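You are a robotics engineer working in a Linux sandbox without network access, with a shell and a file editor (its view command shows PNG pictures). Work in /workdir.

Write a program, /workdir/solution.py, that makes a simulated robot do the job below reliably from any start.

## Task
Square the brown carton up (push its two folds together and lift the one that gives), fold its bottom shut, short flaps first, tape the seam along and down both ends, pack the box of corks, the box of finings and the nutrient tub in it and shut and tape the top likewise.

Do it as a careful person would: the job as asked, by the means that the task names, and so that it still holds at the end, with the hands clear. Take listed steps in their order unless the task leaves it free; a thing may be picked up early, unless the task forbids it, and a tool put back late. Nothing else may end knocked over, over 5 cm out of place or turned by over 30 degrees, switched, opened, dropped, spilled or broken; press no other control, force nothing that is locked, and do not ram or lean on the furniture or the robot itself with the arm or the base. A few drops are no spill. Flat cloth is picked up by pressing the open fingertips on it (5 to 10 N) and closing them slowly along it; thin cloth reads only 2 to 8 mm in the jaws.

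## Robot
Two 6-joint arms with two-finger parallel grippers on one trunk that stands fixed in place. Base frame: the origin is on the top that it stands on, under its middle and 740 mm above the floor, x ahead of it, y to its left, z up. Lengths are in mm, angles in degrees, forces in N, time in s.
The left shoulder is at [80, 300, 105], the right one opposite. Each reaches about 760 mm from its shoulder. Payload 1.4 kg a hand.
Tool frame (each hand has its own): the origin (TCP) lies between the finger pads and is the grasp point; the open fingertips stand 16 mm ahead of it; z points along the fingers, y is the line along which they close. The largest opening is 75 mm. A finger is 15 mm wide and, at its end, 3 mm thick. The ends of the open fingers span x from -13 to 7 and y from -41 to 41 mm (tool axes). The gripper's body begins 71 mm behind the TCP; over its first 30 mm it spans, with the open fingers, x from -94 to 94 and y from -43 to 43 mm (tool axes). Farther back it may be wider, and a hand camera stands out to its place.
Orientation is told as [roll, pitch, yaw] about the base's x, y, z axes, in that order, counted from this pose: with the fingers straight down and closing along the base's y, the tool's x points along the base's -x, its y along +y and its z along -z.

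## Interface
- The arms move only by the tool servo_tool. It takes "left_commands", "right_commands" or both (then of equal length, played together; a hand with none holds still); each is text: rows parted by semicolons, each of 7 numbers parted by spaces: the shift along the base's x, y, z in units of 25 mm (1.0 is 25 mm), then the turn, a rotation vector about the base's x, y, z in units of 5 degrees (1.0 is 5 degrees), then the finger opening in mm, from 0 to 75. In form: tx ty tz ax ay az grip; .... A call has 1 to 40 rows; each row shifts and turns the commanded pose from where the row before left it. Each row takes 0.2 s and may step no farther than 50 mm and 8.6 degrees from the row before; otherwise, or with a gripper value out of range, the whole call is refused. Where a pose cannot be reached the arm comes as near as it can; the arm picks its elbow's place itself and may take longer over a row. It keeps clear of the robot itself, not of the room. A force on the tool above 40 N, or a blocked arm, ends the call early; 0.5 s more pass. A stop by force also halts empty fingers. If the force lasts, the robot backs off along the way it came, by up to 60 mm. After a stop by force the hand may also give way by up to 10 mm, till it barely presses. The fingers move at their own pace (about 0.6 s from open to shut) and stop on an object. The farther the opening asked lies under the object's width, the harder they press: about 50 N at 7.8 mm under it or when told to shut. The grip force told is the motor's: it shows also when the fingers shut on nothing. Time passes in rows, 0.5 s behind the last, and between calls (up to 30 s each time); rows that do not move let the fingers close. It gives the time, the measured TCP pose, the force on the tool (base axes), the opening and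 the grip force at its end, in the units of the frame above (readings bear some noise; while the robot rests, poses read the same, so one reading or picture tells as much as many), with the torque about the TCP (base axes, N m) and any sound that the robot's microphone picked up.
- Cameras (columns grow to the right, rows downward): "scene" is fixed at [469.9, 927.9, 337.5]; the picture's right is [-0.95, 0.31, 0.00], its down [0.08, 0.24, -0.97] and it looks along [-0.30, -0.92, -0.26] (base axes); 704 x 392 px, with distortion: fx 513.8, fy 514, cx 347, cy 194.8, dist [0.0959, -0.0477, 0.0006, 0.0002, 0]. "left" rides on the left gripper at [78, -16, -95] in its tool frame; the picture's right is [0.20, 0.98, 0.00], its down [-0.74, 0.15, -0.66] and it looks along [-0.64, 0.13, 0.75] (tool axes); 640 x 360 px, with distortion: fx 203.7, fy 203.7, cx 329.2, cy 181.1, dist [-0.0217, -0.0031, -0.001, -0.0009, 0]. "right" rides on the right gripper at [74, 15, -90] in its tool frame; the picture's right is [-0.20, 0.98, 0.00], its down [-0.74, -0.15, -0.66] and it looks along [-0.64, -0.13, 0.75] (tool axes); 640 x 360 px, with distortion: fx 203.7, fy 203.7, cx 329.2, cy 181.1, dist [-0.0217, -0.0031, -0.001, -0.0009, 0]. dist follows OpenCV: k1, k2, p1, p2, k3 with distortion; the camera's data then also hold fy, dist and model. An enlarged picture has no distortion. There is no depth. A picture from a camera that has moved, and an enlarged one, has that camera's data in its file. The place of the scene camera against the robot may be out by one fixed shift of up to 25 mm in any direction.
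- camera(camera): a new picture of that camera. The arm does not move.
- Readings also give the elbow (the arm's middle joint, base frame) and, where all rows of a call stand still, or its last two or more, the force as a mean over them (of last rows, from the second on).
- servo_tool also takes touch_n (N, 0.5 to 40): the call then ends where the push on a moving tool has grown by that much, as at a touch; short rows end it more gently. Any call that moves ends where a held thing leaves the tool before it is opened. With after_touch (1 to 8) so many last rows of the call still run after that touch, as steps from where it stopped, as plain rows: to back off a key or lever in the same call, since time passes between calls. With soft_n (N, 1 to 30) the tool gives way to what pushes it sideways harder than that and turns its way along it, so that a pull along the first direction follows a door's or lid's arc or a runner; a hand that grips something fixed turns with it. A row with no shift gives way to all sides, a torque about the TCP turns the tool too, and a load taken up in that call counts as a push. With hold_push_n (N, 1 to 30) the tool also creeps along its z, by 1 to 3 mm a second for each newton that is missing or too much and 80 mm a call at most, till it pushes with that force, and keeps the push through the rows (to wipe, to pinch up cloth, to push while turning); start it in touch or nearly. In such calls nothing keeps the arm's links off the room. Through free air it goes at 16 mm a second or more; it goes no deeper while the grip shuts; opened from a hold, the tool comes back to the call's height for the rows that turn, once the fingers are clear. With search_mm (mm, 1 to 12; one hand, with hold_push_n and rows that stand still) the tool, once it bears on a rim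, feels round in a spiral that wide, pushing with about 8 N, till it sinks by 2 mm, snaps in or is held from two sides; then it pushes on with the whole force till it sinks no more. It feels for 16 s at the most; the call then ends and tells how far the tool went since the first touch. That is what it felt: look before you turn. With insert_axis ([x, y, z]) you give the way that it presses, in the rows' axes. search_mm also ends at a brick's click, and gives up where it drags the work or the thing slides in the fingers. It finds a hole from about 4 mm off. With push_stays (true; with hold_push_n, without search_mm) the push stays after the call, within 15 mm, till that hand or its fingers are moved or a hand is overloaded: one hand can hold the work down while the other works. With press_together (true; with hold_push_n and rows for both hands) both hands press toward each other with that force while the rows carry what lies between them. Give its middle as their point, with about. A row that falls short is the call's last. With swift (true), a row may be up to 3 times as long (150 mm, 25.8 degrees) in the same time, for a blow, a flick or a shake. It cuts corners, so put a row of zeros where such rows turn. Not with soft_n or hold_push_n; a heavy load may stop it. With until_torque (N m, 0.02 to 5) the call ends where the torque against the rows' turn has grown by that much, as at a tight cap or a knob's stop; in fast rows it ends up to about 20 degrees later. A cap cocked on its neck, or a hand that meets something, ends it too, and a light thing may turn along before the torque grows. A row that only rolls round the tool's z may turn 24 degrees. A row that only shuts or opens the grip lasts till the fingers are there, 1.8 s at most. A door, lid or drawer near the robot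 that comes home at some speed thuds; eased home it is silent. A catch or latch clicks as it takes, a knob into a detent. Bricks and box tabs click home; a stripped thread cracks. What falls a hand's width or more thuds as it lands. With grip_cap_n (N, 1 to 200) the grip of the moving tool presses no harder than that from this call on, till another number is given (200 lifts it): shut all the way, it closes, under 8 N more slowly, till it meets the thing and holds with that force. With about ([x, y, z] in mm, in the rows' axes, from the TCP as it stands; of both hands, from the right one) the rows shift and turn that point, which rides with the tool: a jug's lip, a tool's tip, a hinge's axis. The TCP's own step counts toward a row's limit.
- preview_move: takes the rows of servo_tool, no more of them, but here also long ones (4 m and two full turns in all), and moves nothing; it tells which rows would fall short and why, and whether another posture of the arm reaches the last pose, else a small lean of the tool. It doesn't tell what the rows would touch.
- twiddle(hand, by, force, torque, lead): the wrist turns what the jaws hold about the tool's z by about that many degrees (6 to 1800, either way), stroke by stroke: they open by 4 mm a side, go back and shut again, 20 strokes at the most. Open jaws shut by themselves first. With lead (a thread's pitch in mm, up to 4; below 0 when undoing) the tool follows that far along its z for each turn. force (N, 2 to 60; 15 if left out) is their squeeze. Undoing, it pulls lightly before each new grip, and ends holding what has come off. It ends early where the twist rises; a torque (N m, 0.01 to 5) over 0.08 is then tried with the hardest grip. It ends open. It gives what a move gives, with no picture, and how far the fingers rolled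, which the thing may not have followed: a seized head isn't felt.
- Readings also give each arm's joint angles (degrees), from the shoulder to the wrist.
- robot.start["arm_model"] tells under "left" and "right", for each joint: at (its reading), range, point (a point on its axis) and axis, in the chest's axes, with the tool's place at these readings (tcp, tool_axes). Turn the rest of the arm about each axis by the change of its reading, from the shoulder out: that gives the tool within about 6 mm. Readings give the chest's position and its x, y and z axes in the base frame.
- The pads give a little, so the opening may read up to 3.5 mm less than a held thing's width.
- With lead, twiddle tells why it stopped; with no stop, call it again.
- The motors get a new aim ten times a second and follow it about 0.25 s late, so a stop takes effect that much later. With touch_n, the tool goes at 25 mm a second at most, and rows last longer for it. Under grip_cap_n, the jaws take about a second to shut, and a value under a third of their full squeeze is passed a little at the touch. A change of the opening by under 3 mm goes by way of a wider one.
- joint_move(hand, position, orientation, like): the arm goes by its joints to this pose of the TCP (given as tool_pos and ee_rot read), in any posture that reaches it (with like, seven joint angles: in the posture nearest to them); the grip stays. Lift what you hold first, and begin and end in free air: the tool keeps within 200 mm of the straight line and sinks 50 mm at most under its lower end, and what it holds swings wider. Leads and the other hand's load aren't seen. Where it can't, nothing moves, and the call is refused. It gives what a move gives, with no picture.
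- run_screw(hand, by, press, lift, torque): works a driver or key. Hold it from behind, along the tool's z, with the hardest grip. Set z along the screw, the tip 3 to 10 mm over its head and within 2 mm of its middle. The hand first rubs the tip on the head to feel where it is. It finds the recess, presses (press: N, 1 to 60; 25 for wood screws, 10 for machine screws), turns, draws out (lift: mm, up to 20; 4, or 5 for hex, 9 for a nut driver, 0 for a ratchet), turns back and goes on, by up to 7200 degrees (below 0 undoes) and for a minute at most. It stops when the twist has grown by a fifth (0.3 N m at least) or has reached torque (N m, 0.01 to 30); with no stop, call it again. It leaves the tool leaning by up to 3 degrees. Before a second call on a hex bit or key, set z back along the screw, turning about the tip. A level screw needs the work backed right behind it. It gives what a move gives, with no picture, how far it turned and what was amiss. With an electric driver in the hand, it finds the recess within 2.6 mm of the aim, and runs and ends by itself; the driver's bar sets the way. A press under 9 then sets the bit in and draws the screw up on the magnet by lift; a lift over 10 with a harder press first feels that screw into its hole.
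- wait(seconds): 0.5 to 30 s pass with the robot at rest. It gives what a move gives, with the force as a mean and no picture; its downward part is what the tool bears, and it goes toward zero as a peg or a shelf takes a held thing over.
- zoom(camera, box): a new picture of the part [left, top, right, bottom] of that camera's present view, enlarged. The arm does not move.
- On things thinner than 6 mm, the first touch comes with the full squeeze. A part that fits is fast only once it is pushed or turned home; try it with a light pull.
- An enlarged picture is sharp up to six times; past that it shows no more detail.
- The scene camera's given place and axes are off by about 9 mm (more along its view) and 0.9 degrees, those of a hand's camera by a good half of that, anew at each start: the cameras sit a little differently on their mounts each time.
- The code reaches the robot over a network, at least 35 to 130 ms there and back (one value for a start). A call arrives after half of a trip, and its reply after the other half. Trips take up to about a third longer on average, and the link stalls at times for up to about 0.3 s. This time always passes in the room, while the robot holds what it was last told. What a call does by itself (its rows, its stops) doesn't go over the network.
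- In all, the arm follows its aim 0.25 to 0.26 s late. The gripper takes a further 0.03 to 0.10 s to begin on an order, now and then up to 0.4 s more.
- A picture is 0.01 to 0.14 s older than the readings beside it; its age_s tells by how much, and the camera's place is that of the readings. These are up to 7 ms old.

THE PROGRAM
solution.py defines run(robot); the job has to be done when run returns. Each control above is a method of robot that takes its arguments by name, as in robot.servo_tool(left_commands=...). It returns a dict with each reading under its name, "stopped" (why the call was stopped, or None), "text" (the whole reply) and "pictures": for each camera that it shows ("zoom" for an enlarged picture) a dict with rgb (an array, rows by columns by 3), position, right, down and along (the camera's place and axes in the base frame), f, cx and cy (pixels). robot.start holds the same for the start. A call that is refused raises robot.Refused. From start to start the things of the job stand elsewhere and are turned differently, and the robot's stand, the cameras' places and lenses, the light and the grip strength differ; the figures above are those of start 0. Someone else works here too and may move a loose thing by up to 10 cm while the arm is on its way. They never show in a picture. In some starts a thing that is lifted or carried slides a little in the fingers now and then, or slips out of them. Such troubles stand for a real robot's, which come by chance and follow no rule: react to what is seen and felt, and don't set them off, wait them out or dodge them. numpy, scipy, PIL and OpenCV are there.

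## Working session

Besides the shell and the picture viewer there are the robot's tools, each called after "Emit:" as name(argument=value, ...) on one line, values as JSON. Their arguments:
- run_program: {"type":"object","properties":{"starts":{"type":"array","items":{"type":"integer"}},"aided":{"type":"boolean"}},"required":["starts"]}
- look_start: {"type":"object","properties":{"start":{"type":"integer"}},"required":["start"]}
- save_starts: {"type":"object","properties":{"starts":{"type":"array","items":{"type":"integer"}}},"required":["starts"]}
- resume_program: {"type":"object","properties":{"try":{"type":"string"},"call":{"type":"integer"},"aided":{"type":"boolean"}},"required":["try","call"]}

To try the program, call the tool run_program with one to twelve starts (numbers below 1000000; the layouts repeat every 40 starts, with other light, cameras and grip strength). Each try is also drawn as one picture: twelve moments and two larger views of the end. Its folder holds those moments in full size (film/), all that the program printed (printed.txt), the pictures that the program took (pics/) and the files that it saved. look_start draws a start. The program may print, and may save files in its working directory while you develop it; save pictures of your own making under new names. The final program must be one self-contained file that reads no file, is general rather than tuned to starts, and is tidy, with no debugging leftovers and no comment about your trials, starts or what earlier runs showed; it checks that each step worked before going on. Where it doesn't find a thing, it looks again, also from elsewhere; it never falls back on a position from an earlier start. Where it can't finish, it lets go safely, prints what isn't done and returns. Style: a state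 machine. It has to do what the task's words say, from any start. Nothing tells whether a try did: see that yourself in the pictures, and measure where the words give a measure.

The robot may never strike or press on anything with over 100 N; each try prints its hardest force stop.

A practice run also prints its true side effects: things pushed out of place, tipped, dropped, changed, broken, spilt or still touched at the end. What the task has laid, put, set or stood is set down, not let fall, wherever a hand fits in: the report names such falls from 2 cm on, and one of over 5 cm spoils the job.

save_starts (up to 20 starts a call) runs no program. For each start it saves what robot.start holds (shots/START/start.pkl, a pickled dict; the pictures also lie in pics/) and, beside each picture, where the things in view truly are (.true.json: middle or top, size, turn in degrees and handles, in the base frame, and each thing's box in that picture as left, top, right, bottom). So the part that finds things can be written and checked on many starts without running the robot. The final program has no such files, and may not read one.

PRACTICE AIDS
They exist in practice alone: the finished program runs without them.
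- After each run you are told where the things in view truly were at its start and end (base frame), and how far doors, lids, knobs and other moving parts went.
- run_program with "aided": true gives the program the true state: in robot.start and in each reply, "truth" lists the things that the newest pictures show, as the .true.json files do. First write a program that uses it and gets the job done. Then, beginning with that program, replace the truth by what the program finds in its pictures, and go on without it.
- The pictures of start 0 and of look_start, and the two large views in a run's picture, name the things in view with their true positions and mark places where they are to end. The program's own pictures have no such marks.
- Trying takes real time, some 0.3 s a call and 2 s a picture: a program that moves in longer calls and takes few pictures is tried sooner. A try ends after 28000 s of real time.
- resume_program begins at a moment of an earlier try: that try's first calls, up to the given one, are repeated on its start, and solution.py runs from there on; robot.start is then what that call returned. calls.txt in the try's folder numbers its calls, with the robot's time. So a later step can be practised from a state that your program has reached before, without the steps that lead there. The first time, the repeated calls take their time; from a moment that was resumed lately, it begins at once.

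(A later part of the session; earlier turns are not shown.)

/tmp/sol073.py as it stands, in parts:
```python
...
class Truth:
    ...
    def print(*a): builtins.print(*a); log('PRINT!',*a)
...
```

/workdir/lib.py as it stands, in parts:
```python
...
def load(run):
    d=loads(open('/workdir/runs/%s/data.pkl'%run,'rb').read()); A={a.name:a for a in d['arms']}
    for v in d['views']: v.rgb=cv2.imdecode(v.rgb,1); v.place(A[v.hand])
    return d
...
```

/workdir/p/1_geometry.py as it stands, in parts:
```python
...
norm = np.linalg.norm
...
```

```bash
cd /workdir; sed -n 1,480p p/5_job.py
```

```text
# --------------------------------------------------------------------------------------------
# The job
# --------------------------------------------------------------------------------------------

SURVEY_POSTURES = {
    'left': [(40, -5, 10, 70, -25, -60), (48, -29, 24, 58, -56, -103), (55, 5, 0, 75, -45, -100),
             (13, -19, 6, 81, -50, -108), (2, -35, 38, 53, -40, -96), (-7, -34, 38, 69, -45, -93),
             (-6, -21, 13, 85, -44, -87), (0, 6, 3, 65, -49, -105), (-40, 4, -4, 72, -26, -107),
             (-36, -2, 11, 51, -18, -101), (-35, -6, 26, 36, -62, -72), (-21, -4, 5, 83, -46, -22),
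             (-69, 27, -28, 78, 58, 80), (-55, 8, 10, 70, 53, 106), (-67, -26, 14, 82, 26, 106),
             (-19, -18, 8, 68, 41, 107), (15, -10, 15, 70, 35, 95)],
    'right': [(-20, 0, 10, 60, 15, 30), (-30, 0, 5, 78, 42, 90), (-11, -7, 17, 74, 39, 85),
              (11, -31, 30, 64, 36, 92), (9, -2, 22, 39, 60, 85), (20, -5, 5, 52, 29, 111),
              (19, 40, -53, 80, 69, 87), (28, 10, 4, 67, 39, 81), (28, -11, 11, 77, 45, 95),
              (21, -3, 7, 73, 24, 73), (37, 13, -20, 82, 10, 73), (35, -2, -11, 83, 41, 54),
              (50, 19, -16, 80, 24, 24), (42, -21, -2, 80, -4, -81), (65, 9, 8, 65, -51, -98),
              (52, -31, 29, 63, -47, -99)]}
EYES = {'left': (vec(160, 220, 370), vec(370, 250, 330)),
        'right': (vec(150, -150, 360), vec(370, -230, 330))}
END_EYES = {'left': (vec(330, 250, 360), vec(560, 290, 250)),
            'right': (vec(330, -230, 350), vec(70, -150, 280))}
OTHER_END_EYES = {'left': (vec(600, 220, 200), vec(70, 170, 260)),
                  'right': (vec(600, -130, 220), vec(260, -120, 380))}
FAR_EYES = {'left': (vec(400, 150, 340), vec(540, 170, 270))}
GUN_EYES = {'left': (vec(420, 360, 270), vec(330, 560, 280), vec(200, 480, 320))}
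ROUND_A_THING = vec((60, 70, 190), (40, -80, 190), (-60, 20, 220))
ROUND_THE_GUN = vec((-100, 140, 240), (20, 100, 230), (-30, -90, 260))

# Where the carton is put for each step, so that both hands can reach it.
SQUARING = Frame((347, -28, BOARD_TOP), 23)
CROSSWISE = Frame((328, -8, STILTS_RIM), -75)
LENGTHWISE = Frame((323, 52, STILTS_RIM), 13)
PACKING = Frame((322, 45, UPRIGHT_RIM), 10)

# The work needs the room within these three lines for itself.
WORK_RIGHT, WORK_LEFT, WORK_NEAR = -290, 425, 235

GUN_BALLS = [(80, -23, -7, 58), (150, 15, -7, 32), (182, 32, -7, 28), (-40, 0, -7, 20), (-95, 0, -7, 20)]
GUN_MASS, GUN_HANDLE = .37, 22
FOLDING = (0, 10, 20, 30, 40, 50, 60, 75, 88)

# Ways into the carton as (x, y, height, tilt); the last point is where the thing is set down.
# They leave the far end empty, where the short flap has to be bent right over.
BERTHS = {'end': [(-50, -5, 210, 0), (-55, 0, 160, 0), (-72, -5, 125, 0), (-79, -10, 87, 0)],
          'left': [(-15, -5, 200, 15), (-6, 15, 165, 18), (4, 22, 135, 22), (10, 25, 110, 26),
                   (10, 26, 85, 26), (4, 26, 0, 26)],
          'right': [(-15, 0, 200, -8), (-6, -10, 165, -14), (5, -18, 135, -16), (12, -22, 110, -18),
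                    (12, -23, 80, -18), (4, -23, 0, -18)]}

STEPS = ('squaring the carton up', 'folding the bottom shut', 'taping the bottom',
         *(f'packing the {name}' for name in ITEMS), 'folding the top shut', 'taping the top',
         'putting the tape gun back')
MOST_STATES, MOST_TROUBLES, MOST_TAPINGS = 170, 14, 3

Grasp = namedtuple('Grasp', 'merit goal width')


class Roller:
    """Steers the roller of the held tape gun in the frame of the shut carton's top."""

    def __init__(self, body, top):
        self.body, self.arm, self.top = body, body.left, top
        self.trim = ZERO

    def goal(self, place, lean, force=ZERO):
        for less in range(12):
            R = self.top.R @ rot_y(lean - less) @ tool(-90, 0)
            p = self.top(*place) - R @ self.arm.contact
            if self.arm.joints_for(p, R)[1] > 5:
                break
        return Goal(p, R, None, self.top.along(*force))

    def where(self):
        return self.top.local(self.arm.where(self.arm.contact))

    def to(self, x, z, lean, push=0, press=0, within=8):
        """Goes to a point of the seam's plane, and makes up for drag where it exerts no force.

        A push away from the robot would slide the carton, so the right hand meets it.
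        """
        against = self.top.along(-.4 * max(push, 0), 0, self.body.right.force[2])
        free = vec(abs(push) < 1.5, 1, press < 1.5)
        for _ in range(4):
            self.body.go(self.goal(vec(x, 0, z) + self.trim, lean, vec(push, 0, -press)),
                         Goal(force=against) if norm(against - self.body.right.force) > .1 else None, step=5)
            miss = vec(x, 0, z) - self.where()
            self.trim = np.clip(self.trim + np.clip(.6 * miss * free, -7, 7), -20, 20)
            if np.abs(miss * free).max() < within:
                break
        if (np.abs(miss) > (32, 25, 30)).any():
            raise Trouble('the roller of the tape gun does not follow the carton')
        return self.where()

    def ease(self, x, z, lean, press=0):
        """Takes the force off, and with it what has been added to make up for drag."""
        self.trim = self.trim * (0, 1, 0)
        self.body.go(left=self.goal(vec(x, 0, z) + self.trim, lean, -press * UP), step=5)

    def find_wall(self, expected, touch):
        """Shifts the frame after a carton that has been felt off its place."""
        self.top = Frame(self.top(touch[0] - expected, 0, 0), self.top.yaw)


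class Job:
    """A state machine: each state is a method that does its step and returns the next state."""

    def __init__(self, robot):
        self.body = Body(robot)
        self.left, self.right = self.body.arms
        self.to_do, self.troubles, self.alarmed = list(STEPS), 0, False
        self.survey_views, self.board = [], None
        self.items, self.set_down, self.packed = {}, {}, {}
        self.in_hand = self.last_moved = None
        self.gun = self.gun_home = self.gun_place = self.gun_in_hand = self.roller = None
        self.carton = self.destination = None
        self.long_flaps = {'bottom': UNCREASED, 'top': UNCREASED}
        self.least_fold, self.bends, self.tapings = 84, 0, 0

    def run(self):
        state = self.survey
        for _ in range(MOST_STATES):
            state = self.enter(state)
            if not state or self.troubles > MOST_TROUBLES:
                break
        self.finish()

    def enter(self, state):
        try:
            return state()
        except (Trouble, ValueError) as trouble:        # a fit to pictures that show too little has no solution
            print(f'{state.__name__}: {trouble}')
            self.troubles += 1
            return {self.survey: self.survey, self.take_gun: self.seek_gun}.get(state, self.recover)

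    def tick_off(self, step):
        self.to_do = [other for other in self.to_do if other != step]

    def finish(self):
        for arm in self.body.arms:
            with contextlib.suppress(Trouble):
                self.free_hand(arm)
        print('Not done: ' + ', '.join(self.to_do) if self.to_do else 'The job is done.')

    # ---- Knowing where things are ----

    @property
    def frame(self):
        return self.carton.frame

    def note_item(self, name, box):
        self.items[name] = self.body.obstacles[name] = box

    def note_gun(self, gun):
        self.gun = gun
        self.body.obstacles[GUN] = Box(gun.origin, GUN_SIZE, gun.R)

    def note_carton(self, carton, destination=None):
        """While the carton is being moved, it may be at either end of its way."""
        self.carton, self.destination = carton, destination or carton
        self.body.obstacles.update({CARTON: carton.room(), 'destination': self.destination.room()})

    def inspect(self, target, arms, eyes=EYES):
        """Pictures of a place from several sides; after each trouble the sides differ a little."""
        chance, views = np.random.default_rng(self.troubles), []
        for places in zip(*(eyes[arm.name] for arm in arms)):
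            for arm, eye in zip(arms, places):
                with contextlib.suppress(Trouble):
                    self.body.face(arm, eye + chance.normal(0, min(25, 6 * self.troubles), 3), target)
            views += self.body.pictures(*arms)
        return views

    def roam(self, arm):
        """Pictures from all over the table."""
        body, views = self.body, []
        chance = np.random.default_rng(self.troubles)
        for q in SURVEY_POSTURES[arm.name]:
            q = vec(*q) + chance.uniform(-6, 6, 6) * (1, 0, 0, 0, 1, 1) * bool(self.troubles)
            with contextlib.suppress(Trouble):
                if not body.obstacles or body.clearance(arm, q, 75)[0] > 25:
                    body.move(arm, Goal(*arm.pose(q), 75))
                    views += body.pictures(arm)
        return views

    def seek(self, find, arm, views):
        """Finds a thing in some pictures, or else adds more from elsewhere to them."""
        with contextlib.suppress(Trouble):
            return find(views)
        views.extend(self.roam(arm))
        return find(views)

    def locate_carton(self, arms, eyes=EYES):
        frames = {carton.frame: self.long_flaps[carton.upper_side] for carton in (self.carton, self.destination)}
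        room = self.destination.room()
        views = self.inspect(room.centre if self.destination.lies else self.destination.frame(0, 0, -30), arms, eyes)
        self.note_carton(self.seek(partial(find_carton, frames=frames), self.left, views))
        return views

    def locate_gun(self):
        """Looks where the gun belongs, and failing that wherever it may have fallen."""
        def look_at(place):
            return self.inspect(place, [self.left], {'left': place + ROUND_THE_GUN})

        views = self.inspect(self.gun_place.origin, [self.left], GUN_EYES)
        try:
            self.note_gun(self.seek(find_gun, self.left, views))
        except Trouble:
            spot = spot_gun(views)
            gun = find_fallen_gun(clearest(views + look_at(spot), grid(spot, 120, 40), 10))
            self.body.obstacles[GUN] = gun
            if gun.R[2, 2] < .9:
                self.tip_gun_over(gun)
                gun = find_fallen_gun(look_at(gun.centre - 50 * gun.R[:, 2]))
            if gun.R[2, 2] < .9:
                raise
            self.note_gun(Frame(gun.centre, bearing(gun.R[:, 0])))

    def is_inside(self, point):
        return self.carton.upright and self.carton.room().distance(point) < -10

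    def locate_item(self, name):
        """Looks closely where a thing should be, and failing that all over the table."""
        def look_inside():
            eyes = [self.frame(x, -15, 240) for x in (-50, 30)] if self.carton.upright else []
            return self.inspect(self.frame(0, 0, -70), [self.right], {'right': eyes})

        floor = Box(self.frame(0, 0, FLOOR / 2 - UPRIGHT_RIM), vec(LENGTH, WIDTH, FLOOR), self.frame.R)
        floors = [self.board, floor] if self.carton.upright else [self.board]
        for _ in range(2):
            place = self.items[name].centre
            inner = look_inside() if self.is_inside(place) else []
            views = inner or self.inspect(place, [self.right], {'right': place + ROUND_A_THING})
            with contextlib.suppress(Trouble):
                self.note_item(name, find_packed(inner, name, self.frame) or find_item(views, name, floors, place))
                break
            inner = [] if inner else look_inside()
            self.note_item(name, find_packed(inner, name, self.frame)
                           or find_item(views + inner + self.roam(self.right), name, floors))
        if self.is_inside(self.items[name].centre):
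            self.packed[name] = self.frame.local(self.items.pop(name).centre)
            del self.body.obstacles[name]
            self.tick_off(f'packing the {name}')

    def confirm(self, in_place, name):
        """Ends a step whose last look before touching is amiss, unless the thing was just sought."""
        self.alarmed = not in_place and not self.alarmed
        if self.alarmed:
            raise Trouble(f'the {name} does not seem to be where it was')
        return in_place

    def approach_carton(self, left, right):
        for arm, goal in ((self.right, right), (self.left, left)):
            self.body.move(arm, goal)
        self.confirm(carton_stays(self.body.pictures(*self.body.arms), self.carton), CARTON)

    def expect_arrival(self, arms, within, what):
        if any(norm(arm.where(arm.contact) - arm.p - arm.R @ arm.contact) > within for arm in arms):
            raise Trouble(what)

    def survey(self):
        views = self.survey_views = self.survey_views[-33:] + self.roam(self.left) + self.roam(self.right)
        if not calibrate(self.body.arms, views):
            raise Trouble('the pictures of the two hands do not agree')
        self.board = find_board(views)
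        self.note_carton(find_flat(views))
        for name in ITEMS:
            self.note_item(name, find_item(views, name, [self.board]))
        self.note_gun(find_gun(views))
        self.gun_home = self.gun_place = self.gun
        if self.gun.origin[1] < WORK_LEFT:
            aside = min(WORK_LEFT + 25, self.board.points()[:, 1].max() - 38)
            self.gun_place = Frame((self.board.centre[0] + 55, aside, GUN_HEIGHT), self.gun.yaw)
        self.survey_views = []
        return self.make_room

    # ---- Getting out of trouble ----

    def free_hand(self, arm):
        """Takes a hand away from what it touches, and sets down what it holds."""
        body = self.body
        if arm.held and arm.width < (GUN_HANDLE if arm is self.left else self.in_hand[1].size.min()) - 8:
            arm.let_go()
            if arm is self.right:
                name, held = self.in_hand
                self.items[name] = held._replace(centre=vec(*arm.where()[:2], 35))
        pinches = not arm.held and arm.grip == 0 and arm.width > 1
        here = Goal(*arm.pose(), min(75, arm.width + 25) if pinches else None)
        back = UP if arm.held else unit(UP - 2 * here.R[:, 2])
        with contextlib.suppress(Trouble):      # the stop for a thing that has slipped out may come only now
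            body.go_one(arm, here, hold=2)
        with contextlib.suppress(Trouble):
            for distance in (35, 70, 100, 130):
                if body.clearance(arm, arm.q)[0] < 10:
                    body.go_one(arm, arm.leaning(here.p + distance * back, here.R), step=12)
        if arm.held and arm is self.left:
            self.lay_gun()
        elif arm.held:
            self.set_aside()
        arm.let_go()
        body.move(arm, arm.rest)

    def recover(self):
        self.body.wait(1)
        self.body.obstacles[CARTON] = self.carton._replace(flaps=OPEN).room()
        try:
            self.free_hand(self.left)
        finally:
            self.free_hand(self.right)
        return self.seek_all

    def seek_gun(self):
        self.body.wait(1)
        self.free_hand(self.left)
        self.locate_gun()
        return self.check_shut

    def seek_all(self):
        self.locate_carton(self.body.arms)
        self.locate_gun()
        for name in list(self.items):
            self.locate_item(name)
        return self.make_room

    # ---- Handling the three things ----

    def best_grasp(self, name, box, packing=False):
        """The way to take a thing from above that keeps farthest from its neighbours."""
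        arm, upright = self.right, np.abs(box.R[2]).argmax()
        down = -box.R[:, upright] * np.sign(box.R[2, upright])
        across, along = sorted((k for k in range(3) if k != upright), key=lambda k: box.size[k])
        width, reach = box.size[across], max(0, box.size[along] / 2 - 26)
        round_top = name == TUB and upright == 2
        rise = 4 if name == TUB and not round_top else box.size[upright] / 2 - 9
        level = np.c_[np.cross(box.R[:, across], down), box.R[:, across], down]
        grip, grasps = min(75, width + 22), []
        for turn, lean, sway, offset in itertools.product(
                range(0, 360, 15 if round_top else 180),
                (0,) if packing else (0, -12, 12, -24, 24, -34, 34),
                (0,) if packing or round_top else (0, -9, 9),
                (min(reach, 9),) if packing else {0, reach, -reach}):
            R = level @ rot_z(turn)
            goal = Goal(box.centre - R @ (offset, 0, rise), R @ rot_y(lean) @ rot_x(sway), grip)
            if arm.can_reach(goal):
                q, margin = arm.joints_for(goal.p, goal.R)
                gap = self.body.clearance(arm, q, grip, (name,), table=False)[0]
                merit = (min(gap, 14) + .3 * min(margin, 12) - .15 * abs(lean) - .6 * abs(sway)
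                         - .1 * abs(offset) - .01 * abs(q[5]))
                grasps.append(Grasp(merit, goal, width))
        return max(grasps, key=lambda grasp: grasp.merit, default=Grasp(-np.inf, None, width))

    def reach_for(self, arm, name, goal, heights):
        """Lowers a hand round a thing, looking twice on the way. Returns where the thing lies."""
        body, box = self.body, self.body.obstacles[name]
        body.move(arm, arm.above(goal._replace(grip=75), heights[0]))
        for height in heights:
            if height < heights[0]:
                body.go_one(arm, arm.above(goal, height), step=12)
                body.settle(arm)
            score, seen = refit_item(body.pictures(arm), name, box)
            in_place = score > .4 and norm(seen.centre - box.centre) < 25
            if not in_place:
                break
            turn = seen.R @ box.R.T
            goal, box = Goal(seen.centre + turn @ (goal.p - box.centre), turn @ goal.R, goal.grip), seen
        self.confirm(in_place, name)
        if norm(arm.above(goal, heights[-1]).p - arm.p) > 3:
            body.go_one(arm, arm.above(goal, heights[-1]), step=12)
            body.settle(arm)
        body.go_one(arm, goal, step=8)
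        return box

    def pick(self, name, packing=False):
        """Lifts a thing with the right hand. Returns how it lies in the tool frame."""
        body, arm = self.body, self.right
        grasp = self.best_grasp(name, self.items[name], packing)
        if grasp.goal is None:
            raise Trouble(f'the {name} is out of reach')
        box = self.items[name] = self.reach_for(arm, name, grasp.goal, (70, 32))
        self.expect_arrival([arm], 14, f'the fingers do not get round the {name}')
        p, R = arm.pose()
        body.go(right=Goal(grip=0), grip_cap_n=20)
        if abs(arm.width - grasp.width + 1) > 7:
            raise Trouble(f'the {name} is not in the fingers')
        held = Box((box.centre - p) @ R * (1, 0, 1), box.size, arm.R.T @ box.R)
        del body.obstacles[name]
        self.in_hand = name, held
        arm.held = [(*centre, grasp.width / 2 + 6) for centre in
                    held._replace(size=np.maximum(box.size - grasp.width, 0)).points()]
        body.go(right=arm.above(Goal(arm.p, arm.R), 85), step=15)
        return held

    def parking_goal(self, name, held):
        """Where to set a held thing down: flat, to the right of the working area or else short of it.

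        Where its grasp is too awkward for that, it goes to a place where it can be taken anew.
        """
        arm = self.right
        axes = self.items[name].R
        upright = np.abs(axes[2]).argmax()
        up = axes[:, upright] * np.sign(axes[2, upright])
        axes = Rotation.align_vectors([UP], [up])[0].as_matrix() @ axes
        long = axes[:, max((k for k in range(3) if k != upright), key=lambda k: held.size[k])]
        over_board = self.board._replace(size=self.board.size + 900 * UP)
        rows = np.arange(WORK_RIGHT - 32, min(WORK_RIGHT - 55, self.board.points()[:, 1].min() - 65), -10)
        for y, x in (*itertools.product(rows, range(230, 460, 5)),
                     *itertools.product(range(-260, -150, 10), range(160, WORK_NEAR - 20, 10)),
                     *itertools.product(range(-200, -80, 20), range(300, 400, 20))):
            options = []
            for turn in range(0, 360, 30 if name == TUB else 180):
                box = Box(vec(x, y, held.size[upright] / 2 - 2), held.size, rot_z(turn - bearing(long)) @ axes)
                if over_board.distance((box.points() + box.centre) / 2).max() < -11:
                    box = box._replace(centre=box.centre + BOARD_TOP * UP)
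                elif over_board.distance(box.points(3)).min() < 8:
                    continue
                if any(other.distance(box.points(5)).min() < 20 for other in self.body.obstacles.values()):
                    continue
                R = box.R @ held.R.T
                goal = Goal(box.centre - R @ held.centre, R)
                q, margin = arm.joints_for(goal.p, R)
                if margin > 6 and self.body.clearance(arm, q, table=False)[0] > 10:
                    options.append((norm(q - arm.q), goal, box))
            if options:
                _, goal, box = min(options, key=lambda option: option[0])
                if self.best_grasp(name, box.placed(vec(-15, 0, 0), np.eye(3)), packing=True).goal:
                    return goal, box
        raise Trouble(f'there is no room to set the {name} aside')

    def set_aside(self):
        body, arm, (name, held) = self.body, self.right, self.in_hand
        goal, box = self.parking_goal(name, held)
        body.move(arm, arm.above(goal, 85))
        body.go(right=[arm.above(goal, 20), goal], step=10, hold=1)
        body.go(right=Goal(grip=min(75, arm.width + 16)))
        arm.let_go()
        self.note_item(name, box)
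        self.set_down[name] = box.centre
        body.go(right=arm.above(goal, 70), step=15)

    def push_clear(self, name, way):
        """Pushes a thing along its length, away from the robot's foot that leaves no room for a finger."""
        body, arm, box = self.body, self.right, self.items[name]
        outward = unit(box.centre * LEVEL)
        behind = box.centre * LEVEL - (np.abs(way @ box.R) @ box.size / 2 + 20) * way + 5 * outward + 30 * UP
        start = Goal(behind, tool(bearing(-way), 90), 20)
        body.move(arm, arm.above(start, 80))
        body.go(right=[start, Goal(behind + 70 * way + 8 * outward), Goal(behind + 55 * way + 80 * UP)], step=8)
        self.note_item(name, box.placed(55 * way, np.eye(3)))
        self.locate_item(name)

    def is_parked(self, name):
        box = self.items[name]
        is_aside = box.points()[:, 1].max() < WORK_RIGHT + 15 or box.centre[0] < WORK_NEAR
        return (is_aside and norm(box.centre - self.set_down.get(name, ZERO)) < 25
                and self.best_grasp(name, box, packing=True).goal)

    def make_room(self):
        """Moves the thing that is easiest to take, though not the same one twice running."""
        merits = {name: min(8, self.best_grasp(name, box).merit)
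                  for name, box in self.items.items() if not self.is_parked(name)}
        if not merits:
            return self.check_carton if self.gun.near(self.gun_place, 25, 12) else self.shift_gun
        name = self.last_moved = max(merits, key=lambda name: (name != self.last_moved, merits[name]))
        box = self.items[name]
        length = unit(box.R[:, (box.size * (np.abs(box.R[2]) < .7)).argmax()] * LEVEL)
        if merits[name] < 2 and box.distance(20 * UP) < FOOT_RADIUS + 28 and abs(length @ unit(box.centre)) < .6:
            self.push_clear(name, length * np.sign(length @ (1, -1, 0)))
        else:
            self.pick(name)
            self.set_aside()
        return self.make_room

    # ---- Handling the tape gun ----

    def measure_gun(self):
        """The gun may slide in the fingers, so the place of its roller is taken from a picture."""
        if self.left.width < GUN_HANDLE - 8:
            raise Trouble('the tape gun has slipped out of the fingers')
        origin, R = self.gun_in_hand = fit_held_gun(self.body.pictures(self.left), self.left)
        self.left.contact = origin + R @ GUN_ROLLER

    def fetch_gun(self):
```

```bash
cd /workdir; sed -n 480,967p p/5_job.py
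```

```text
    def fetch_gun(self):
        body, arm = self.body, self.left
        gun = self.reach_for(arm, GUN, Goal(self.gun(*GUN_GRASP), tool(self.gun.yaw + 180, 90), 56), (110, 45))
        body.go(left=Goal(grip=0))
        if abs(arm.width - GUN_HANDLE) > 6:
            raise Trouble('the tape gun is not in the fingers')
        arm.mass, arm.mass_centre, arm.held = GUN_MASS, vec(50, 0, 0), GUN_BALLS
        self.gun_in_hand = (gun.centre - arm.p) @ arm.R, arm.R.T @ gun.R
        del body.obstacles[GUN]
        body.go(left=arm.above(Goal(arm.p, arm.R), 100), step=15)
        self.measure_gun()

    def laying_goal(self):
        R = self.gun_place.R @ self.gun_in_hand[1].T
        return Goal(self.gun_place.origin - R @ self.gun_in_hand[0], R)

    def lay_gun(self):
        body, arm = self.body, self.left
        body.move(arm, arm.above(self.laying_goal(), 80))
        with contextlib.suppress(Trouble):
            self.measure_gun()
        goal = self.laying_goal()
        body.go(left=arm.above(goal, 25), step=12)
        body.settle(arm)
        body.go(left=goal, step=8, hold=1)
        arm.let_go()
        body.go(left=goal)
        body.go(left=Goal(grip=56))
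        self.note_gun(self.gun_place)
        body.go(left=arm.above(goal, 100))

    def tip_gun_over(self, gun):
        """Lays a gun that stands on its roll back on its plate, by a push against the top of the roll."""
        body, arm, options = self.body, self.left, []
        top, way = gun.centre + gun.R @ TAPE_ROLL[0] + 40 * UP, -unit(gun.R[:, 2] * LEVEL)
        for heading in range(-90, 91, 15):
            push = [arm.leaning(top + distance * way, tool(heading, 90), FINGERTIP, 0) for distance in (-40, 40)]
            postures, margins = zip(*(arm.joints_for(goal.p, goal.R) for goal in push))
            options.append((min(*margins, *body.clearance(arm, postures, 0, (GUN,))), push))
        room, push = max(options, key=lambda option: option[0])
        if room < -5:
            raise Trouble('there is no room to lay the fallen tape gun flat')
        body.move(arm, arm.above(push[0], 60))
        body.go(left=push + [arm.above(push[1], 60)], step=6)

    def shift_gun(self):
        self.fetch_gun()
        self.lay_gun()
        self.locate_gun()
        return self.make_room

    # ---- Choosing the next step from what the carton looks like ----

    def check_carton(self):
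        self.locate_carton(self.body.arms)
        frame, opening, flaps = self.carton
        if opening < 10 and not frame.near(SQUARING, 14, 4):
            return self.drag
        if opening < 78:
            return self.square_up
        self.tick_off('squaring the carton up')
        if self.carton.lies:
            return self.stand_up
        if min(flaps.left, flaps.right) > 68:
            return self.check_tape
        if max(flaps.left, flaps.right) > 30:
            return self.fold_longs
        if self.carton.upright:
            place, state = PACKING, self.pack if self.items else self.fold_top_shorts
        elif min(flaps.near, flaps.far) < self.least_fold:
            place, state = CROSSWISE, self.fold_bottom_shorts
        else:
            place, state = LENGTHWISE, self.fold_longs
        if frame.near(place, 22, 8):
            return state
        self.note_carton(self.carton, self.carton._replace(frame=place))
        return self.slide_carton

    # ---- Squaring the carton up ----

    def drag(self):
        """Slides the flat carton toward its place under a fingertip of each hand."""
        body, start = self.body, self.frame
        turn = np.clip(wrap(SQUARING.yaw - start.yaw), -50, 50)
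        middle, end = Frame(start(0, WIDTH / 2, 0), start.yaw), Frame(SQUARING(0, WIDTH / 2, 0), start.yaw + turn)
        across = rot_z(-start.yaw - turn / 2) @ (0, 1, 0)
        spot = across * min(145, 95 / max(abs(across[0]), .1))

        def place(share, side):
            return middle.toward(end, share)(*spot * side)

        def hands(share, height=0, press=0, pull=0, extra=(ZERO, ZERO)):
            return [arm.leaning(place(share, arm.side) + more + (9 + height) * UP, tool(-25 * arm.side, 85),
                                FINGERTIP, 0,
                                pull * unit(place(share + .01, arm.side) - place(share, arm.side)) - press * UP)
                    for arm, more in zip(body.arms, extra)]

        self.approach_carton(*hands(0, 50))
        self.note_carton(self.carton, self.carton.at(*end(0, -WIDTH / 2, 0)[:2], end.yaw))
        body.go_both([hands(0), hands(0, 0, 6)], step=15)
        grips = [arm.where() - place(0, arm.side) for arm in body.arms]
        body.go_both([hands(share, 0, 6, 2.5) for share in (.1, .25, .5, .75, 1)], step=14, hold=1)
        lags = [(place(1, arm.side) + grip - arm.where()) * LEVEL for arm, grip in zip(body.arms, grips)]
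        body.go(*hands(1, 0, 6, 2.5, np.clip(lags, -25, 25)), step=8, hold=1)
        rests = [(arm.where() - place(1, arm.side)) * LEVEL for arm in body.arms]
        body.go_both([hands(1, height, extra=rests) for height in (0, 15, 70)], step=14)
        return self.check_carton

    def square_up(self):
        """Pushes the folds together, lifts the one that gives, and bends it past square."""
        body, (carton, opening, _) = self.body, self.carton
        stop = tool(min(carton.yaw + 90, 102), 31, 90)

        def pusher(angle, force=0, gap=0, rise=0):
            y, z = 121 + WIDTH * cos(angle) + 2 * sin(angle) + gap, 142 * sin(angle) - 4 + rise
            pitch = np.interp(angle, (45, 65, 90), (58, 50, 45))
            return tip(carton(0, y, z), tool(carton.yaw - 90, pitch), 60, carton.along(0, -force, 0))

        def hands(angle, force):
            return pusher(angle, force), tip(carton(0, -116, 0), stop, 0, carton.along(0, .9 * force, -3))

        self.approach_carton(pusher(opening, 0, 7, 50), tip(carton(0, -130, 50), stop, 0))
        self.note_carton(self.carton, self.carton._replace(opening=87))
        body.go(pusher(opening, 0, 8, 2), tip(carton(0, -125, -1), stop), step=12, hold=1)
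        for angle, force in ((2, 3), (2.5, 10), (3, 17), (4.5, 23), (7, 25), (12, 24), (18, 18), (28, 11),
                             (45, 6)):
            if angle > opening - 1:
                body.go(*hands(angle, force if opening < 10 else 5), step=6)
        self.expect_arrival(body.arms, 35, 'the carton does not open')
        body.go_both([hands(angle, 3) for angle in (max(65, opening), 90, 115, 133)], step=10)
        body.wait(5)
        body.go(left=[pusher(angle) for angle in (115, 100, 85, 70)],
                right=[tip(carton(0, -116, 0), stop)] * 3 + [tip(carton(0, -145, 40), stop)], step=15)
        return self.check_carton

    def pinch_flap(self, goal):
        self.body.settle(self.left)
        self.body.go(left=goal, step=12, hold=1)
        self.body.go(left=Goal(grip=0))
        if not 1 < self.left.width < 9:
            raise Trouble('the flap is not in the fingers')

    def stand_up(self):
        """Takes the tube by its upper bottom flap and stands it on its top flaps."""
        body, arm, (carton, opening, _) = self.body, self.left, self.carton
        p = carton(112, 32 + WIDTH * cos(opening), WIDTH * sin(opening) + 6)
        for slant in range(55, 71, 5):
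            R = tool(carton.yaw + 180 + slant, 0, -90)
            if abs(arm.inverse(p, R)[4]) < 72:
                break
        self.approach_carton(Goal(p + carton.along(42, 10, 0), R, 44), self.right.rest)
        self.pinch_flap(Goal(p, R))
        self.note_carton(self.carton, Carton(CROSSWISE, 90, OPEN))
        end, way = CROSSWISE(-32, -77, 62), []
        for share in np.linspace(0, 1, 10):
            place, tilt = p + (end - p) * share, 90 * share
            place[2] = BOARD_TOP + 8 + 239 * sin(tilt) + (p[2] - BOARD_TOP) * cos(tilt)
            yaw = carton.yaw + wrap(CROSSWISE.yaw + 90 - carton.yaw) * share
            way.append(Goal(place, rot_z(yaw) @ rot_y(-tilt) @ carton.R.T @ R))
        arm.mass = .09
        body.go(left=way, step=15, turn_step=5)
        arm.let_go()
        body.go(left=Goal(end), step=5)
        body.go(left=Goal(grip=44))
        body.go(left=Goal(CROSSWISE(-60, -77, 108), tool(CROSSWISE.yaw, 18)))
        return self.check_carton

    def slide_carton(self):
        """Turns and slides the standing carton by a long flap."""
        body, start, end = self.body, self.frame, self.destination.frame
        pitch = 60 if self.carton.upright else 30
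        self.approach_carton(Goal(start(-20, 77, 110), tool(start.yaw - 6, pitch - 8), 50), self.right.rest)
        self.pinch_flap(Goal(start(-12, 77, 60), tool(start.yaw, pitch)))
        frames = [start.toward(end, share) for share in np.linspace(0, 1, 9)]
        body.go(left=[Goal(frame(-12, 77, 62), tool(frame.yaw, pitch)) for frame in frames],
                step=12, turn_step=4, hold=1)
        body.go(left=Goal(grip=40))
        body.go(left=Goal(end(-12, 77, 105), tool(end.yaw - 8, pitch - 8)))
        return self.check_carton

    # ---- Folding the flaps ----

    def fold_bottom_shorts(self):
        """Bends both short flaps so far in that they spring back to level."""
        body, carton = self.body, self.frame

        def hands(x, z, pitch):
            return (tip(carton(-x, 0, z), tool(carton.yaw + 10, pitch), 0),
                    tip(carton(x, 0, z), tool(carton.yaw + 155, pitch), 0))

        self.approach_carton(*hands(140, 62, 40))
        body.go_both([hands(*point) for point in (
            (118, 60, 40), (100, 56, 42), (80, 45, 45), (65, 20, 48), (62, -5, 50), (66, -28, 55),
            (82, -48, 62), (103 + 6 * min(self.bends, 3), -50, 66))], step=10)
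        body.wait(10)
        body.go_both([hands(66, -20, 55), hands(90, 50, 42), hands(150, 70, 35)], step=15)
        self.bends += 1
        self.least_fold = 85 - self.bends
        return self.check_carton

    def on_far_flap(self, angle, force, gap=0, radius=55):
        """The goal that has the left hand pull the far flap when that is folded by an angle."""
        carton, out = self.frame, vec(cos(angle), 0, sin(angle))
        place = vec(LENGTH / 2 - radius * sin(angle), 10, radius * cos(angle)) + (10 + gap) * out
        return self.left.leaning(carton(*place), tool(carton.yaw - 12, 68), FINGERTIP, 0,
                                 -force * carton.along(*out))

    def fold_top_shorts(self):
        """The things inside keep the near flap from being bent over, so the right hand stays on it."""
        body, carton = self.body, self.frame

        def on_near_flap(angle, force, gap=0):
            out = vec(-cos(angle), 0, sin(angle))
            place = vec(42 * sin(angle) - LENGTH / 2, -22, 42 * cos(angle)) + (8 + gap) * out
            return tip(carton(*place), tool(carton.yaw + 25, 30), 0, -force * carton.along(*out))

        self.approach_carton(self.on_far_flap(0, 0, 12, 100), on_near_flap(0, 0, 20))
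        body.go(left=self.on_far_flap(0, 0, 22), step=12)
        flaps, self.bends = self.carton.flaps, 0
        for angle in (0, 10, 20, 35, 50, 65, 80, 95, 110):
            far, near = (np.clip(1 + .2 * (angle - rest), 0, 4) for rest in (flaps.far, flaps.near))
            body.go(self.on_far_flap(angle, far), on_near_flap(angle, 1.2 * near), step=8, hold=1)
        self.right.contact = vec(7, 0, -20)
        body.go(right=Goal(force=-15 * UP))
        return self.bend_far_flap

    def bend_far_flap(self):
        body, hook = self.body, self.on_far_flap
        if self.bends:
            body.move(self.left, hook(90, 0, 90))
            body.go(left=[hook(80, 0, 20), hook(90, 2), hook(110, 4)], step=10)
        body.go(left=[hook(angle, 4 + self.bends) for angle in (125, 140, 153)], step=5, hold=1)
        body.wait(8)
        body.go(left=[hook(125, 2), hook(95, 0), hook(90, 0, 30), hook(90, 0, 90)], step=15)
        self.bends += 1
        views = self.inspect(self.frame(0, 0, -30), [self.left], FAR_EYES)
        self.note_carton(find_flap(views, self.carton.folded(near=110), 'far'))
        return self.bend_far_flap if self.carton.flaps.far < 84 and self.bends < 3 else self.fold_longs

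    def on_long_flap(self, arm, x, angle, force=None, gap=0, radius=64):
        """The goal that has a hand push the long flap on its side when that is folded by an angle."""
        carton, rest = self.frame, np.clip(getattr(self.carton.flaps, arm.name) - 5, 0, 75)
        if force is None:
            force = np.clip(1 + .3 * (angle - rest), 0, 4 + .04 * angle)
        angle = max(angle, rest)
        y = WIDTH / 2 - radius * sin(angle) + (4 + gap) * cos(angle)
        z = radius * cos(angle) + (8 + gap) * sin(angle)
        push = -force * carton.along(0, arm.side * cos(angle), sin(angle))
        if arm is self.left:
            return tip(carton(x, y + 3, z), tool(carton.yaw - 58, 21), 0, push)
        return tip(carton(x, -y - 26, z), tool(carton.yaw + 45, 33), 60, push)

    def fold_longs(self):
        if self.long_flaps[self.carton.upper_side] == UNCREASED:
            self.long_flaps[self.carton.upper_side] = ANY_FOLD
        return self.fold_top_longs if self.carton.upright else self.fold_bottom_longs

    def fold_bottom_longs(self):
        body, left, right = self.body, self.left, self.right

        def hands(angle, force=None, gap=0):
            return (self.on_long_flap(left, 30, angle, force, gap),
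                    self.on_long_flap(right, 55, angle, force, gap))

        self.approach_carton(*hands(0, 0, 25))
        right.contact = vec(0, 31, 12)
        self.least_fold = 180       # should the long flaps catch, the short ones are bent again
        body.go_both([hands(angle) for angle in FOLDING[:5]], step=4)
        self.expect_arrival(body.arms, 22, 'the long flaps catch on the short ones')
        body.go_both([hands(angle) for angle in FOLDING[5:]] + [hands(90, 9)], step=4, hold=1)
        body.wait(3)
        body.go(left=tip(self.frame(7, 48, 8), left.R, 0, -9 * UP), step=8, hold=1)
        return self.hold_shut

    def fold_top_longs(self):
        """The left flap goes first and holds the near one down; each hand steadies the carton in turn."""
        body, left, right, carton = self.body, self.left, self.right, self.frame
        body.move(left, self.on_long_flap(left, -25, 0, 0, 25))
        body.go(left=[self.on_long_flap(left, -25, angle, radius=64 - .15 * angle) for angle in FOLDING]
                + [self.on_long_flap(left, -25, 90, 10, radius=50)], step=4, hold=1)
        self.expect_arrival([left], 25, 'the left flap does not go down')
        body.wait(1.5)
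        if right.force.any():
            body.go(right=[Goal(), tip(carton(-80, -22, 25), right.R), tip(carton(-135, -40, 40), right.R)],
                    step=12)
        right.contact = vec(0, 31, 12)
        body.move(right, self.on_long_flap(right, -3, 0, 0, 25))
        pushes = [self.on_long_flap(right, -3, angle) for angle in FOLDING] + [self.on_long_flap(right, -3, 90, 9)]
        body.go([Goal(force=goal.force * (-1, -1, 0) - 8 * UP) for goal in pushes], pushes, step=4, hold=1)
        body.wait(5)
        return self.hold_shut

    def over_seam(self, height, force=0):
        """The goal that has a finger of the right hand over each long flap."""
        return tip(self.frame(55, 3, height), tool(self.frame.yaw + 65, 48), 75, -force * UP)

    def hold_shut(self):
        """The open right hand takes over both long flaps, and the left hand leaves."""
        body, left, right, carton = self.body, self.left, self.right, self.frame
        self.expect_arrival(body.arms, 25, 'the long flaps do not go down')
        self.long_flaps[self.carton.upper_side] = CREASED
        right.contact, x = PAD, carton.local(left.where())[0]
        body.go(right=[tip(carton(55, -45, 18), right.R), self.over_seam(22, 2), self.over_seam(8, 4),
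                       self.over_seam(8, 13)], step=8, hold=1)
        body.go(left=[Goal(), tip(carton(x, 45, 25), left.R), tip(carton(x, 100, 75), left.R)], step=12)
        self.note_carton(self.carton._replace(flaps=SHUT))
        return self.check_shut

    def hold_again(self):
        """The right hand goes back onto flaps that have stayed down."""
        self.approach_carton(self.left.rest, self.over_seam(70))
        self.body.go(right=[self.over_seam(8, force) for force in (0, 4, 13)], step=8, hold=1)
        return self.check_shut

    def check_shut(self):
        self.locate_carton([self.left])
        if min(self.carton.flaps.left, self.carton.flaps.right) < 68:
            raise Trouble('a long flap has sprung up again')
        self.note_carton(self.carton._replace(flaps=SHUT))
        self.tick_off(f'folding the {self.carton.upper_side} shut')
        return self.take_gun

    # ---- Taping ----

    def take_gun(self):
        self.fetch_gun()
        if self.left.contact[2] > 2:
            raise Trouble('the tape gun has slid toward the fingertips')
        self.roller = Roller(self.body, Frame(self.frame(0, 0, 3), self.frame.yaw))
        self.body.move(self.left, self.roller.goal(vec(-150, 0, 40), 12))
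        return self.tape_near_end

    def tape_near_end(self):
        body, roller = self.body, self.roller
        self.tapings += 1
        body.go(right=Goal(force=-21 * UP))
        body.go(left=roller.goal(vec(-144, 0, -50), 6), step=12)
        self.measure_gun()
        roller.to(-138, -56, 6, within=4)
        roller.to(-128, -56, 6, push=1.5)
        roller.to(-123, -56, 6, push=3)
        for z, lean in ((-56, 6), (-43, 6), (-29, 10), (-16, 15)):
            roller.to(-122, z, lean, push=6.5)
        self.measure_gun()
        roller.find_wall(-123, roller.to(-122, -12, 20, push=2))
        roller.to(-123, -2, 20, push=1.5)
        for height in (21, 29):
            roller.to(-123, height - 3, 20, within=4)
            roller.to(-114, height, 20)
            if roller.to(-104, height, 20, within=5)[0] > -112:
                return self.tape_seam
            roller.ease(-126, height, 20)
        raise Trouble('the tape gun catches on the edge of the carton')

    def tape_seam(self):
        """Once the roller bears on the seam, the right hand moves over to the carton's edge."""
        body, roller, top = self.body, self.roller, self.roller.top
        roller.to(-103, 9, 20, press=3)
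        roller.to(-100, 9, 20, press=7)
        roller.to(-88, 9, 17, press=8)
        roller.to(-76, 9, 14, press=8)
        roller.ease(-72, 9, 14, press=4)
        lifted, beside = tool(top.yaw + 65, 38), tool(min(top.yaw + 80, 95), 28)
        body.go(right=[tip(top(59, 0, 3), lifted), tip(top(70, -10, 25), lifted)], step=8, hold=2)
        body.go(right=[tip(top(50, -55, 25), beside, 60), tip(top(30, -58, 2), beside),
                       tip(top(30, -58, 0), beside, 60, -14 * UP)], step=10, hold=2)
        if self.left.aim_lost:
            body.restate_aim(self.left)
        for x in range(-58, 90, 24):
            roller.to(x, 9, 20 + .22 * max(x, 0), press=8, within=12)
        self.measure_gun()
        for x in range(95, 112, 4):
            if roller.where()[0] < 94:
                roller.to(x, 9, 44, press=7, within=25)
        roller.ease(106, 12, 52)
        return self.tape_far_end

    def tape_far_end(self):
        """Rolls the tape down the far end, and tips the gun till its blade cuts."""
        body, roller = self.body, self.roller
        self.long_flaps[self.carton.upper_side] = TAPED
        body.go(right=Goal(force=-20 * UP))
        roller.to(122, 11, 56, within=6)
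        roller.to(131, 1, 56, within=5)
        roller.to(129, -12, 56, within=4)
        roller.find_wall(123, roller.to(123, -12, 56, push=-3))
        for z in (-13, -27, -41, -54, -64):
            roller.to(122, z, 56, push=-7.5)
        body.last_sound = ''
        for lean in (48, 42, 36):
            roller.to(122, -62, lean, push=-7, within=14)
            if body.last_sound == 'snap':
                break
        roller.ease(126, -62, lean)
        body.go(left=[roller.goal(vec(153, 0, -50), lean), roller.goal(vec(156, 20, 38), 22)], step=12)
        return self.return_gun

    def return_gun(self):
        top, R = self.roller.top, self.right.R
        self.body.go(right=[Goal(), tip(top(30, -58, 25), R), tip(top(10, -150, 40), tool(75, 35))], step=12)
        if self.carton.upright:
            self.gun_place = self.gun_home
        self.lay_gun()
        return self.check_tape

    def check_tape(self):
        views = self.locate_carton(self.body.arms, END_EYES)
        bare = bare_spots(views, self.frame)
        if bare:
            bare = bare_spots(views + self.locate_carton(self.body.arms, OTHER_END_EYES), self.frame)
        if not bare:
            self.tick_off(f'taping the {self.carton.upper_side}')
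        elif self.tapings < MOST_TAPINGS:
            print(f'The {self.carton.upper_side} lacks tape at {bare} spots.')
            if bare > 12 and self.long_flaps[self.carton.upper_side] == TAPED:
                self.long_flaps[self.carton.upper_side] = CREASED
                return self.check_carton
            return self.hold_again
        elif bare > 3:
            return None
        self.note_carton(self.carton._replace(flaps=SHUT))
        return self.check_gun if self.carton.upright else self.turn_over

    def check_gun(self):
        self.locate_gun()
        if not self.gun.near(self.gun_home, 25, 12):
            return self.shift_gun
        self.tick_off('putting the tape gun back')
        return None

    # ---- Turning over and packing ----

    def turn_over(self):
        """Lifts the carton between the hands; the right one rolls it over, the left is the pivot."""
        body = self.body
        start = Frame(self.frame(0, 0, -55), self.frame.yaw)
        aloft, end = Frame((335, 40, 205), -8), Frame(PACKING(5, 0, -45), PACKING.yaw - 2)

        def hands(frame, roll, force=7, gap=0, rise=0, heading=0, pitch=0):
            slope = 30 + pitch / 5
            return (tip(frame(0, 79 + gap + 7 * sin(slope), rise), tool(-75, slope), 0,
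                        frame.along(0, -force, 0)),
                    tip(frame(0, -79 - gap - 26 * sin(pitch), rise), tool(frame.yaw + 90 + heading, pitch, roll),
                        50, frame.along(0, force, 0)))

        askew = dict(heading=min(-17, -5 - start.yaw), pitch=6)
        self.approach_carton(*hands(start, -90, 0, 25, **askew))
        self.note_carton(self.carton, Carton(PACKING, 90, OPEN))
        body.go_both([hands(start, -90, 0, **askew), hands(start, -90, **askew)], step=8, hold=1)
        self.expect_arrival(body.arms, 20, 'the carton is not between the hands')
        body.go_both([hands(start, -90, rise=20, **askew), hands(aloft, -90)], step=10, turn_step=4, hold=1)
        body.go_both([hands(aloft, roll) for roll in range(-60, 91, 30)], hold=1)
        body.go_both([hands(Frame(end(5, 0, 50), 2), 90, pitch=20), hands(end, 90, pitch=26)], step=10, hold=1)
        body.go_both([hands(end, 90, 0, pitch=26), hands(end, 90, 0, 30, 20, -10, 26)], step=10)
        self.tapings = 0
        return self.check_carton

    def pack(self):
        body, arm, carton = self.body, self.right, self.frame
        tub_lies = TUB in self.items and abs(self.items[TUB].R[2, 2]) < .7
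        name = next(name for name in ((FININGS, CORKS, TUB) if tub_lies else (TUB, CORKS, FININGS))
                    if name in self.items)
        body.move(self.left, self.left.rest)
        held = self.pick(name, packing=True)
        end_is_free = all(x > -45 for x, _, _ in self.packed.values())
        berth = 'left' if name == CORKS else 'end' if end_is_free else 'right'
        depth, forward = held.points()[:, 2].max(), held.points()[:, 0].max() if name != TUB else 25
        way = [arm.leaning(carton(-35, 0, FLAP + 35 + depth - held.centre[2]), tool(carton.yaw, 90), held.centre)]
        for x, y, z, tilt in BERTHS[berth]:
            lowest = FLOOR + 1 + depth * cos(tilt) + arm.width / 2 * abs(sin(tilt))
            place = carton(max(x, forward - 103), y, max(z, lowest) - UPRIGHT_RIM)
            way.append(arm.leaning(place, carton.R @ rot_x(tilt) @ tool(0, 90)))
        body.move(arm, way[0])
        self.confirm(carton_stays(body.pictures(*body.arms), self.carton), CARTON)
        body.go(right=way[1:], step=15, turn_step=4, hold=1)
        self.expect_arrival([arm], 28, f'the {name} does not go down into the carton')
        body.go(right=Goal(grip=min(75, arm.width + (20 if berth == 'left' else 13))))
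        arm.let_go()
        body.go(right=way[-2::-1], step=20, turn_step=5)
        self.items[name] = held.placed(way[-1].p, way[-1].R)
        self.locate_item(name)
        if name not in self.packed:
            raise Trouble(f'the {name} is not in the carton')
        return self.pack if self.items else self.check_carton


def run(robot):
    Job(robot).run()
```

```bash
cd /workdir; cat > verify.py <<'E'
import sys,glob,json,os,cv2,numpy as np
def cams(run):
    o=[]
    for f in sorted(glob.glob('runs/%s/pics/*.json'%run),key=lambda f:int(os.path.basename(f).split('_')[0])):
        if 'true' in f or 'scene' in f: continue
        d=json.load(open(f)); d['n']=int(os.path.basename(f).split('_')[0]); d['file']=f[:-4]+'png'; d['hand']=f.split('_')[-1][:-5]; o.append(d)
    return o
def crop(d,c,size=185,px=210):
    im=cv2.imread(d['file']); e=np.array(d['position']); w=np.array(c)-e; w/=np.linalg.norm(w); ex=np.cross(w,[0,0,1]); ex/=np.linalg.norm(ex); ey=np.cross(w,ex)
    a,b=np.meshgrid(np.linspace(-size,size,px),np.linspace(-size*.8,size*.8,int(px*.8))); P=c+a[...,None]*ex+b[...,None]*ey-e
    z=P@d['along']; u=P@d['right']/z*d['f']+d['cx']; v=P@d['down']/z*d['f']+d['cy']
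    o=cv2.remap(im,u.astype(np.float32),v.astype(np.float32),cv2.INTER_CUBIC)
    return np.clip(o*(215/np.percentile(o,98)),0,255).astype(np.uint8)
rows=[]
for run in sys.argv[1:]:
    C=cams(run); row=[]
    ks=[k for k,d in enumerate(C) if d['hand']=='left' and np.linalg.norm(np.subtract(d['position'],(560,290,250)))<70 and k>34 and k+1<len(C) and C[k+1]['hand']=='right' and C[k+1]['position'][0]<160]
    print(run,[C[k]['n'] for k in ks])
    b,t=ks[0],ks[-1]
    ins=[d for d in C[b+4:t] if d['hand']=='right' and d['position'][1]>-40 and d['position'][2]>320 and d['along'][2]<-.9]
    row=[crop(C[b+1],(323,52,160)),crop(C[b],(323,52,160)),crop(ins[-1],(322,45,40),170),crop(C[t+1],(322,45,85)),crop(C[t-2],(322,45,85)),crop(C[t],(322,45,85))]
    r=np.hstack(row); cv2.putText(r,run[-4:],(3,14),0,.5,(255,255,255),2); rows.append(r)
cv2.imwrite('pics/a.png',np.vstack(rows))
E
python3 verify.py 075_start60{01,03,05,08,10,14}
```

```text
075_start6001 [412, 650]
075_start6003 [652, 890]
075_start6005 [411, 646]
075_start6008 [423, 666]
075_start6010 [433, 671]
075_start6014 [634, 865]
```

View /workdir/pics/a.png

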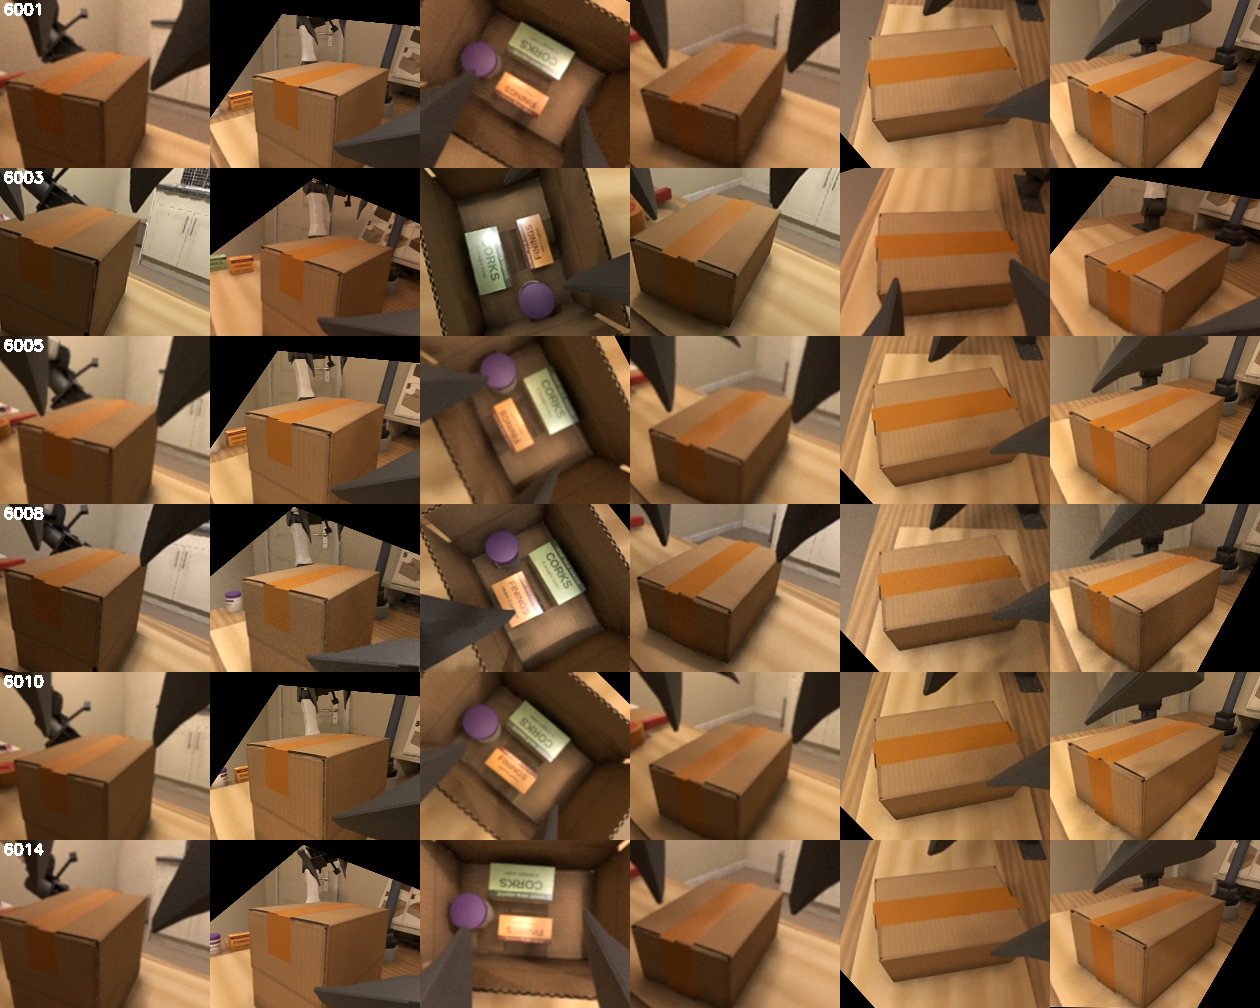

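```bash
cd /workdir; python3 verify.py 075_start60{16,26,27,29,36,39}
```

```text
075_start6016 [412, 648]
075_start6026 [425, 660]
075_start6027 [466, 701]
075_start6029 [413, 732]
075_start6036 [459, 703]
075_start6039 [444, 677]
```

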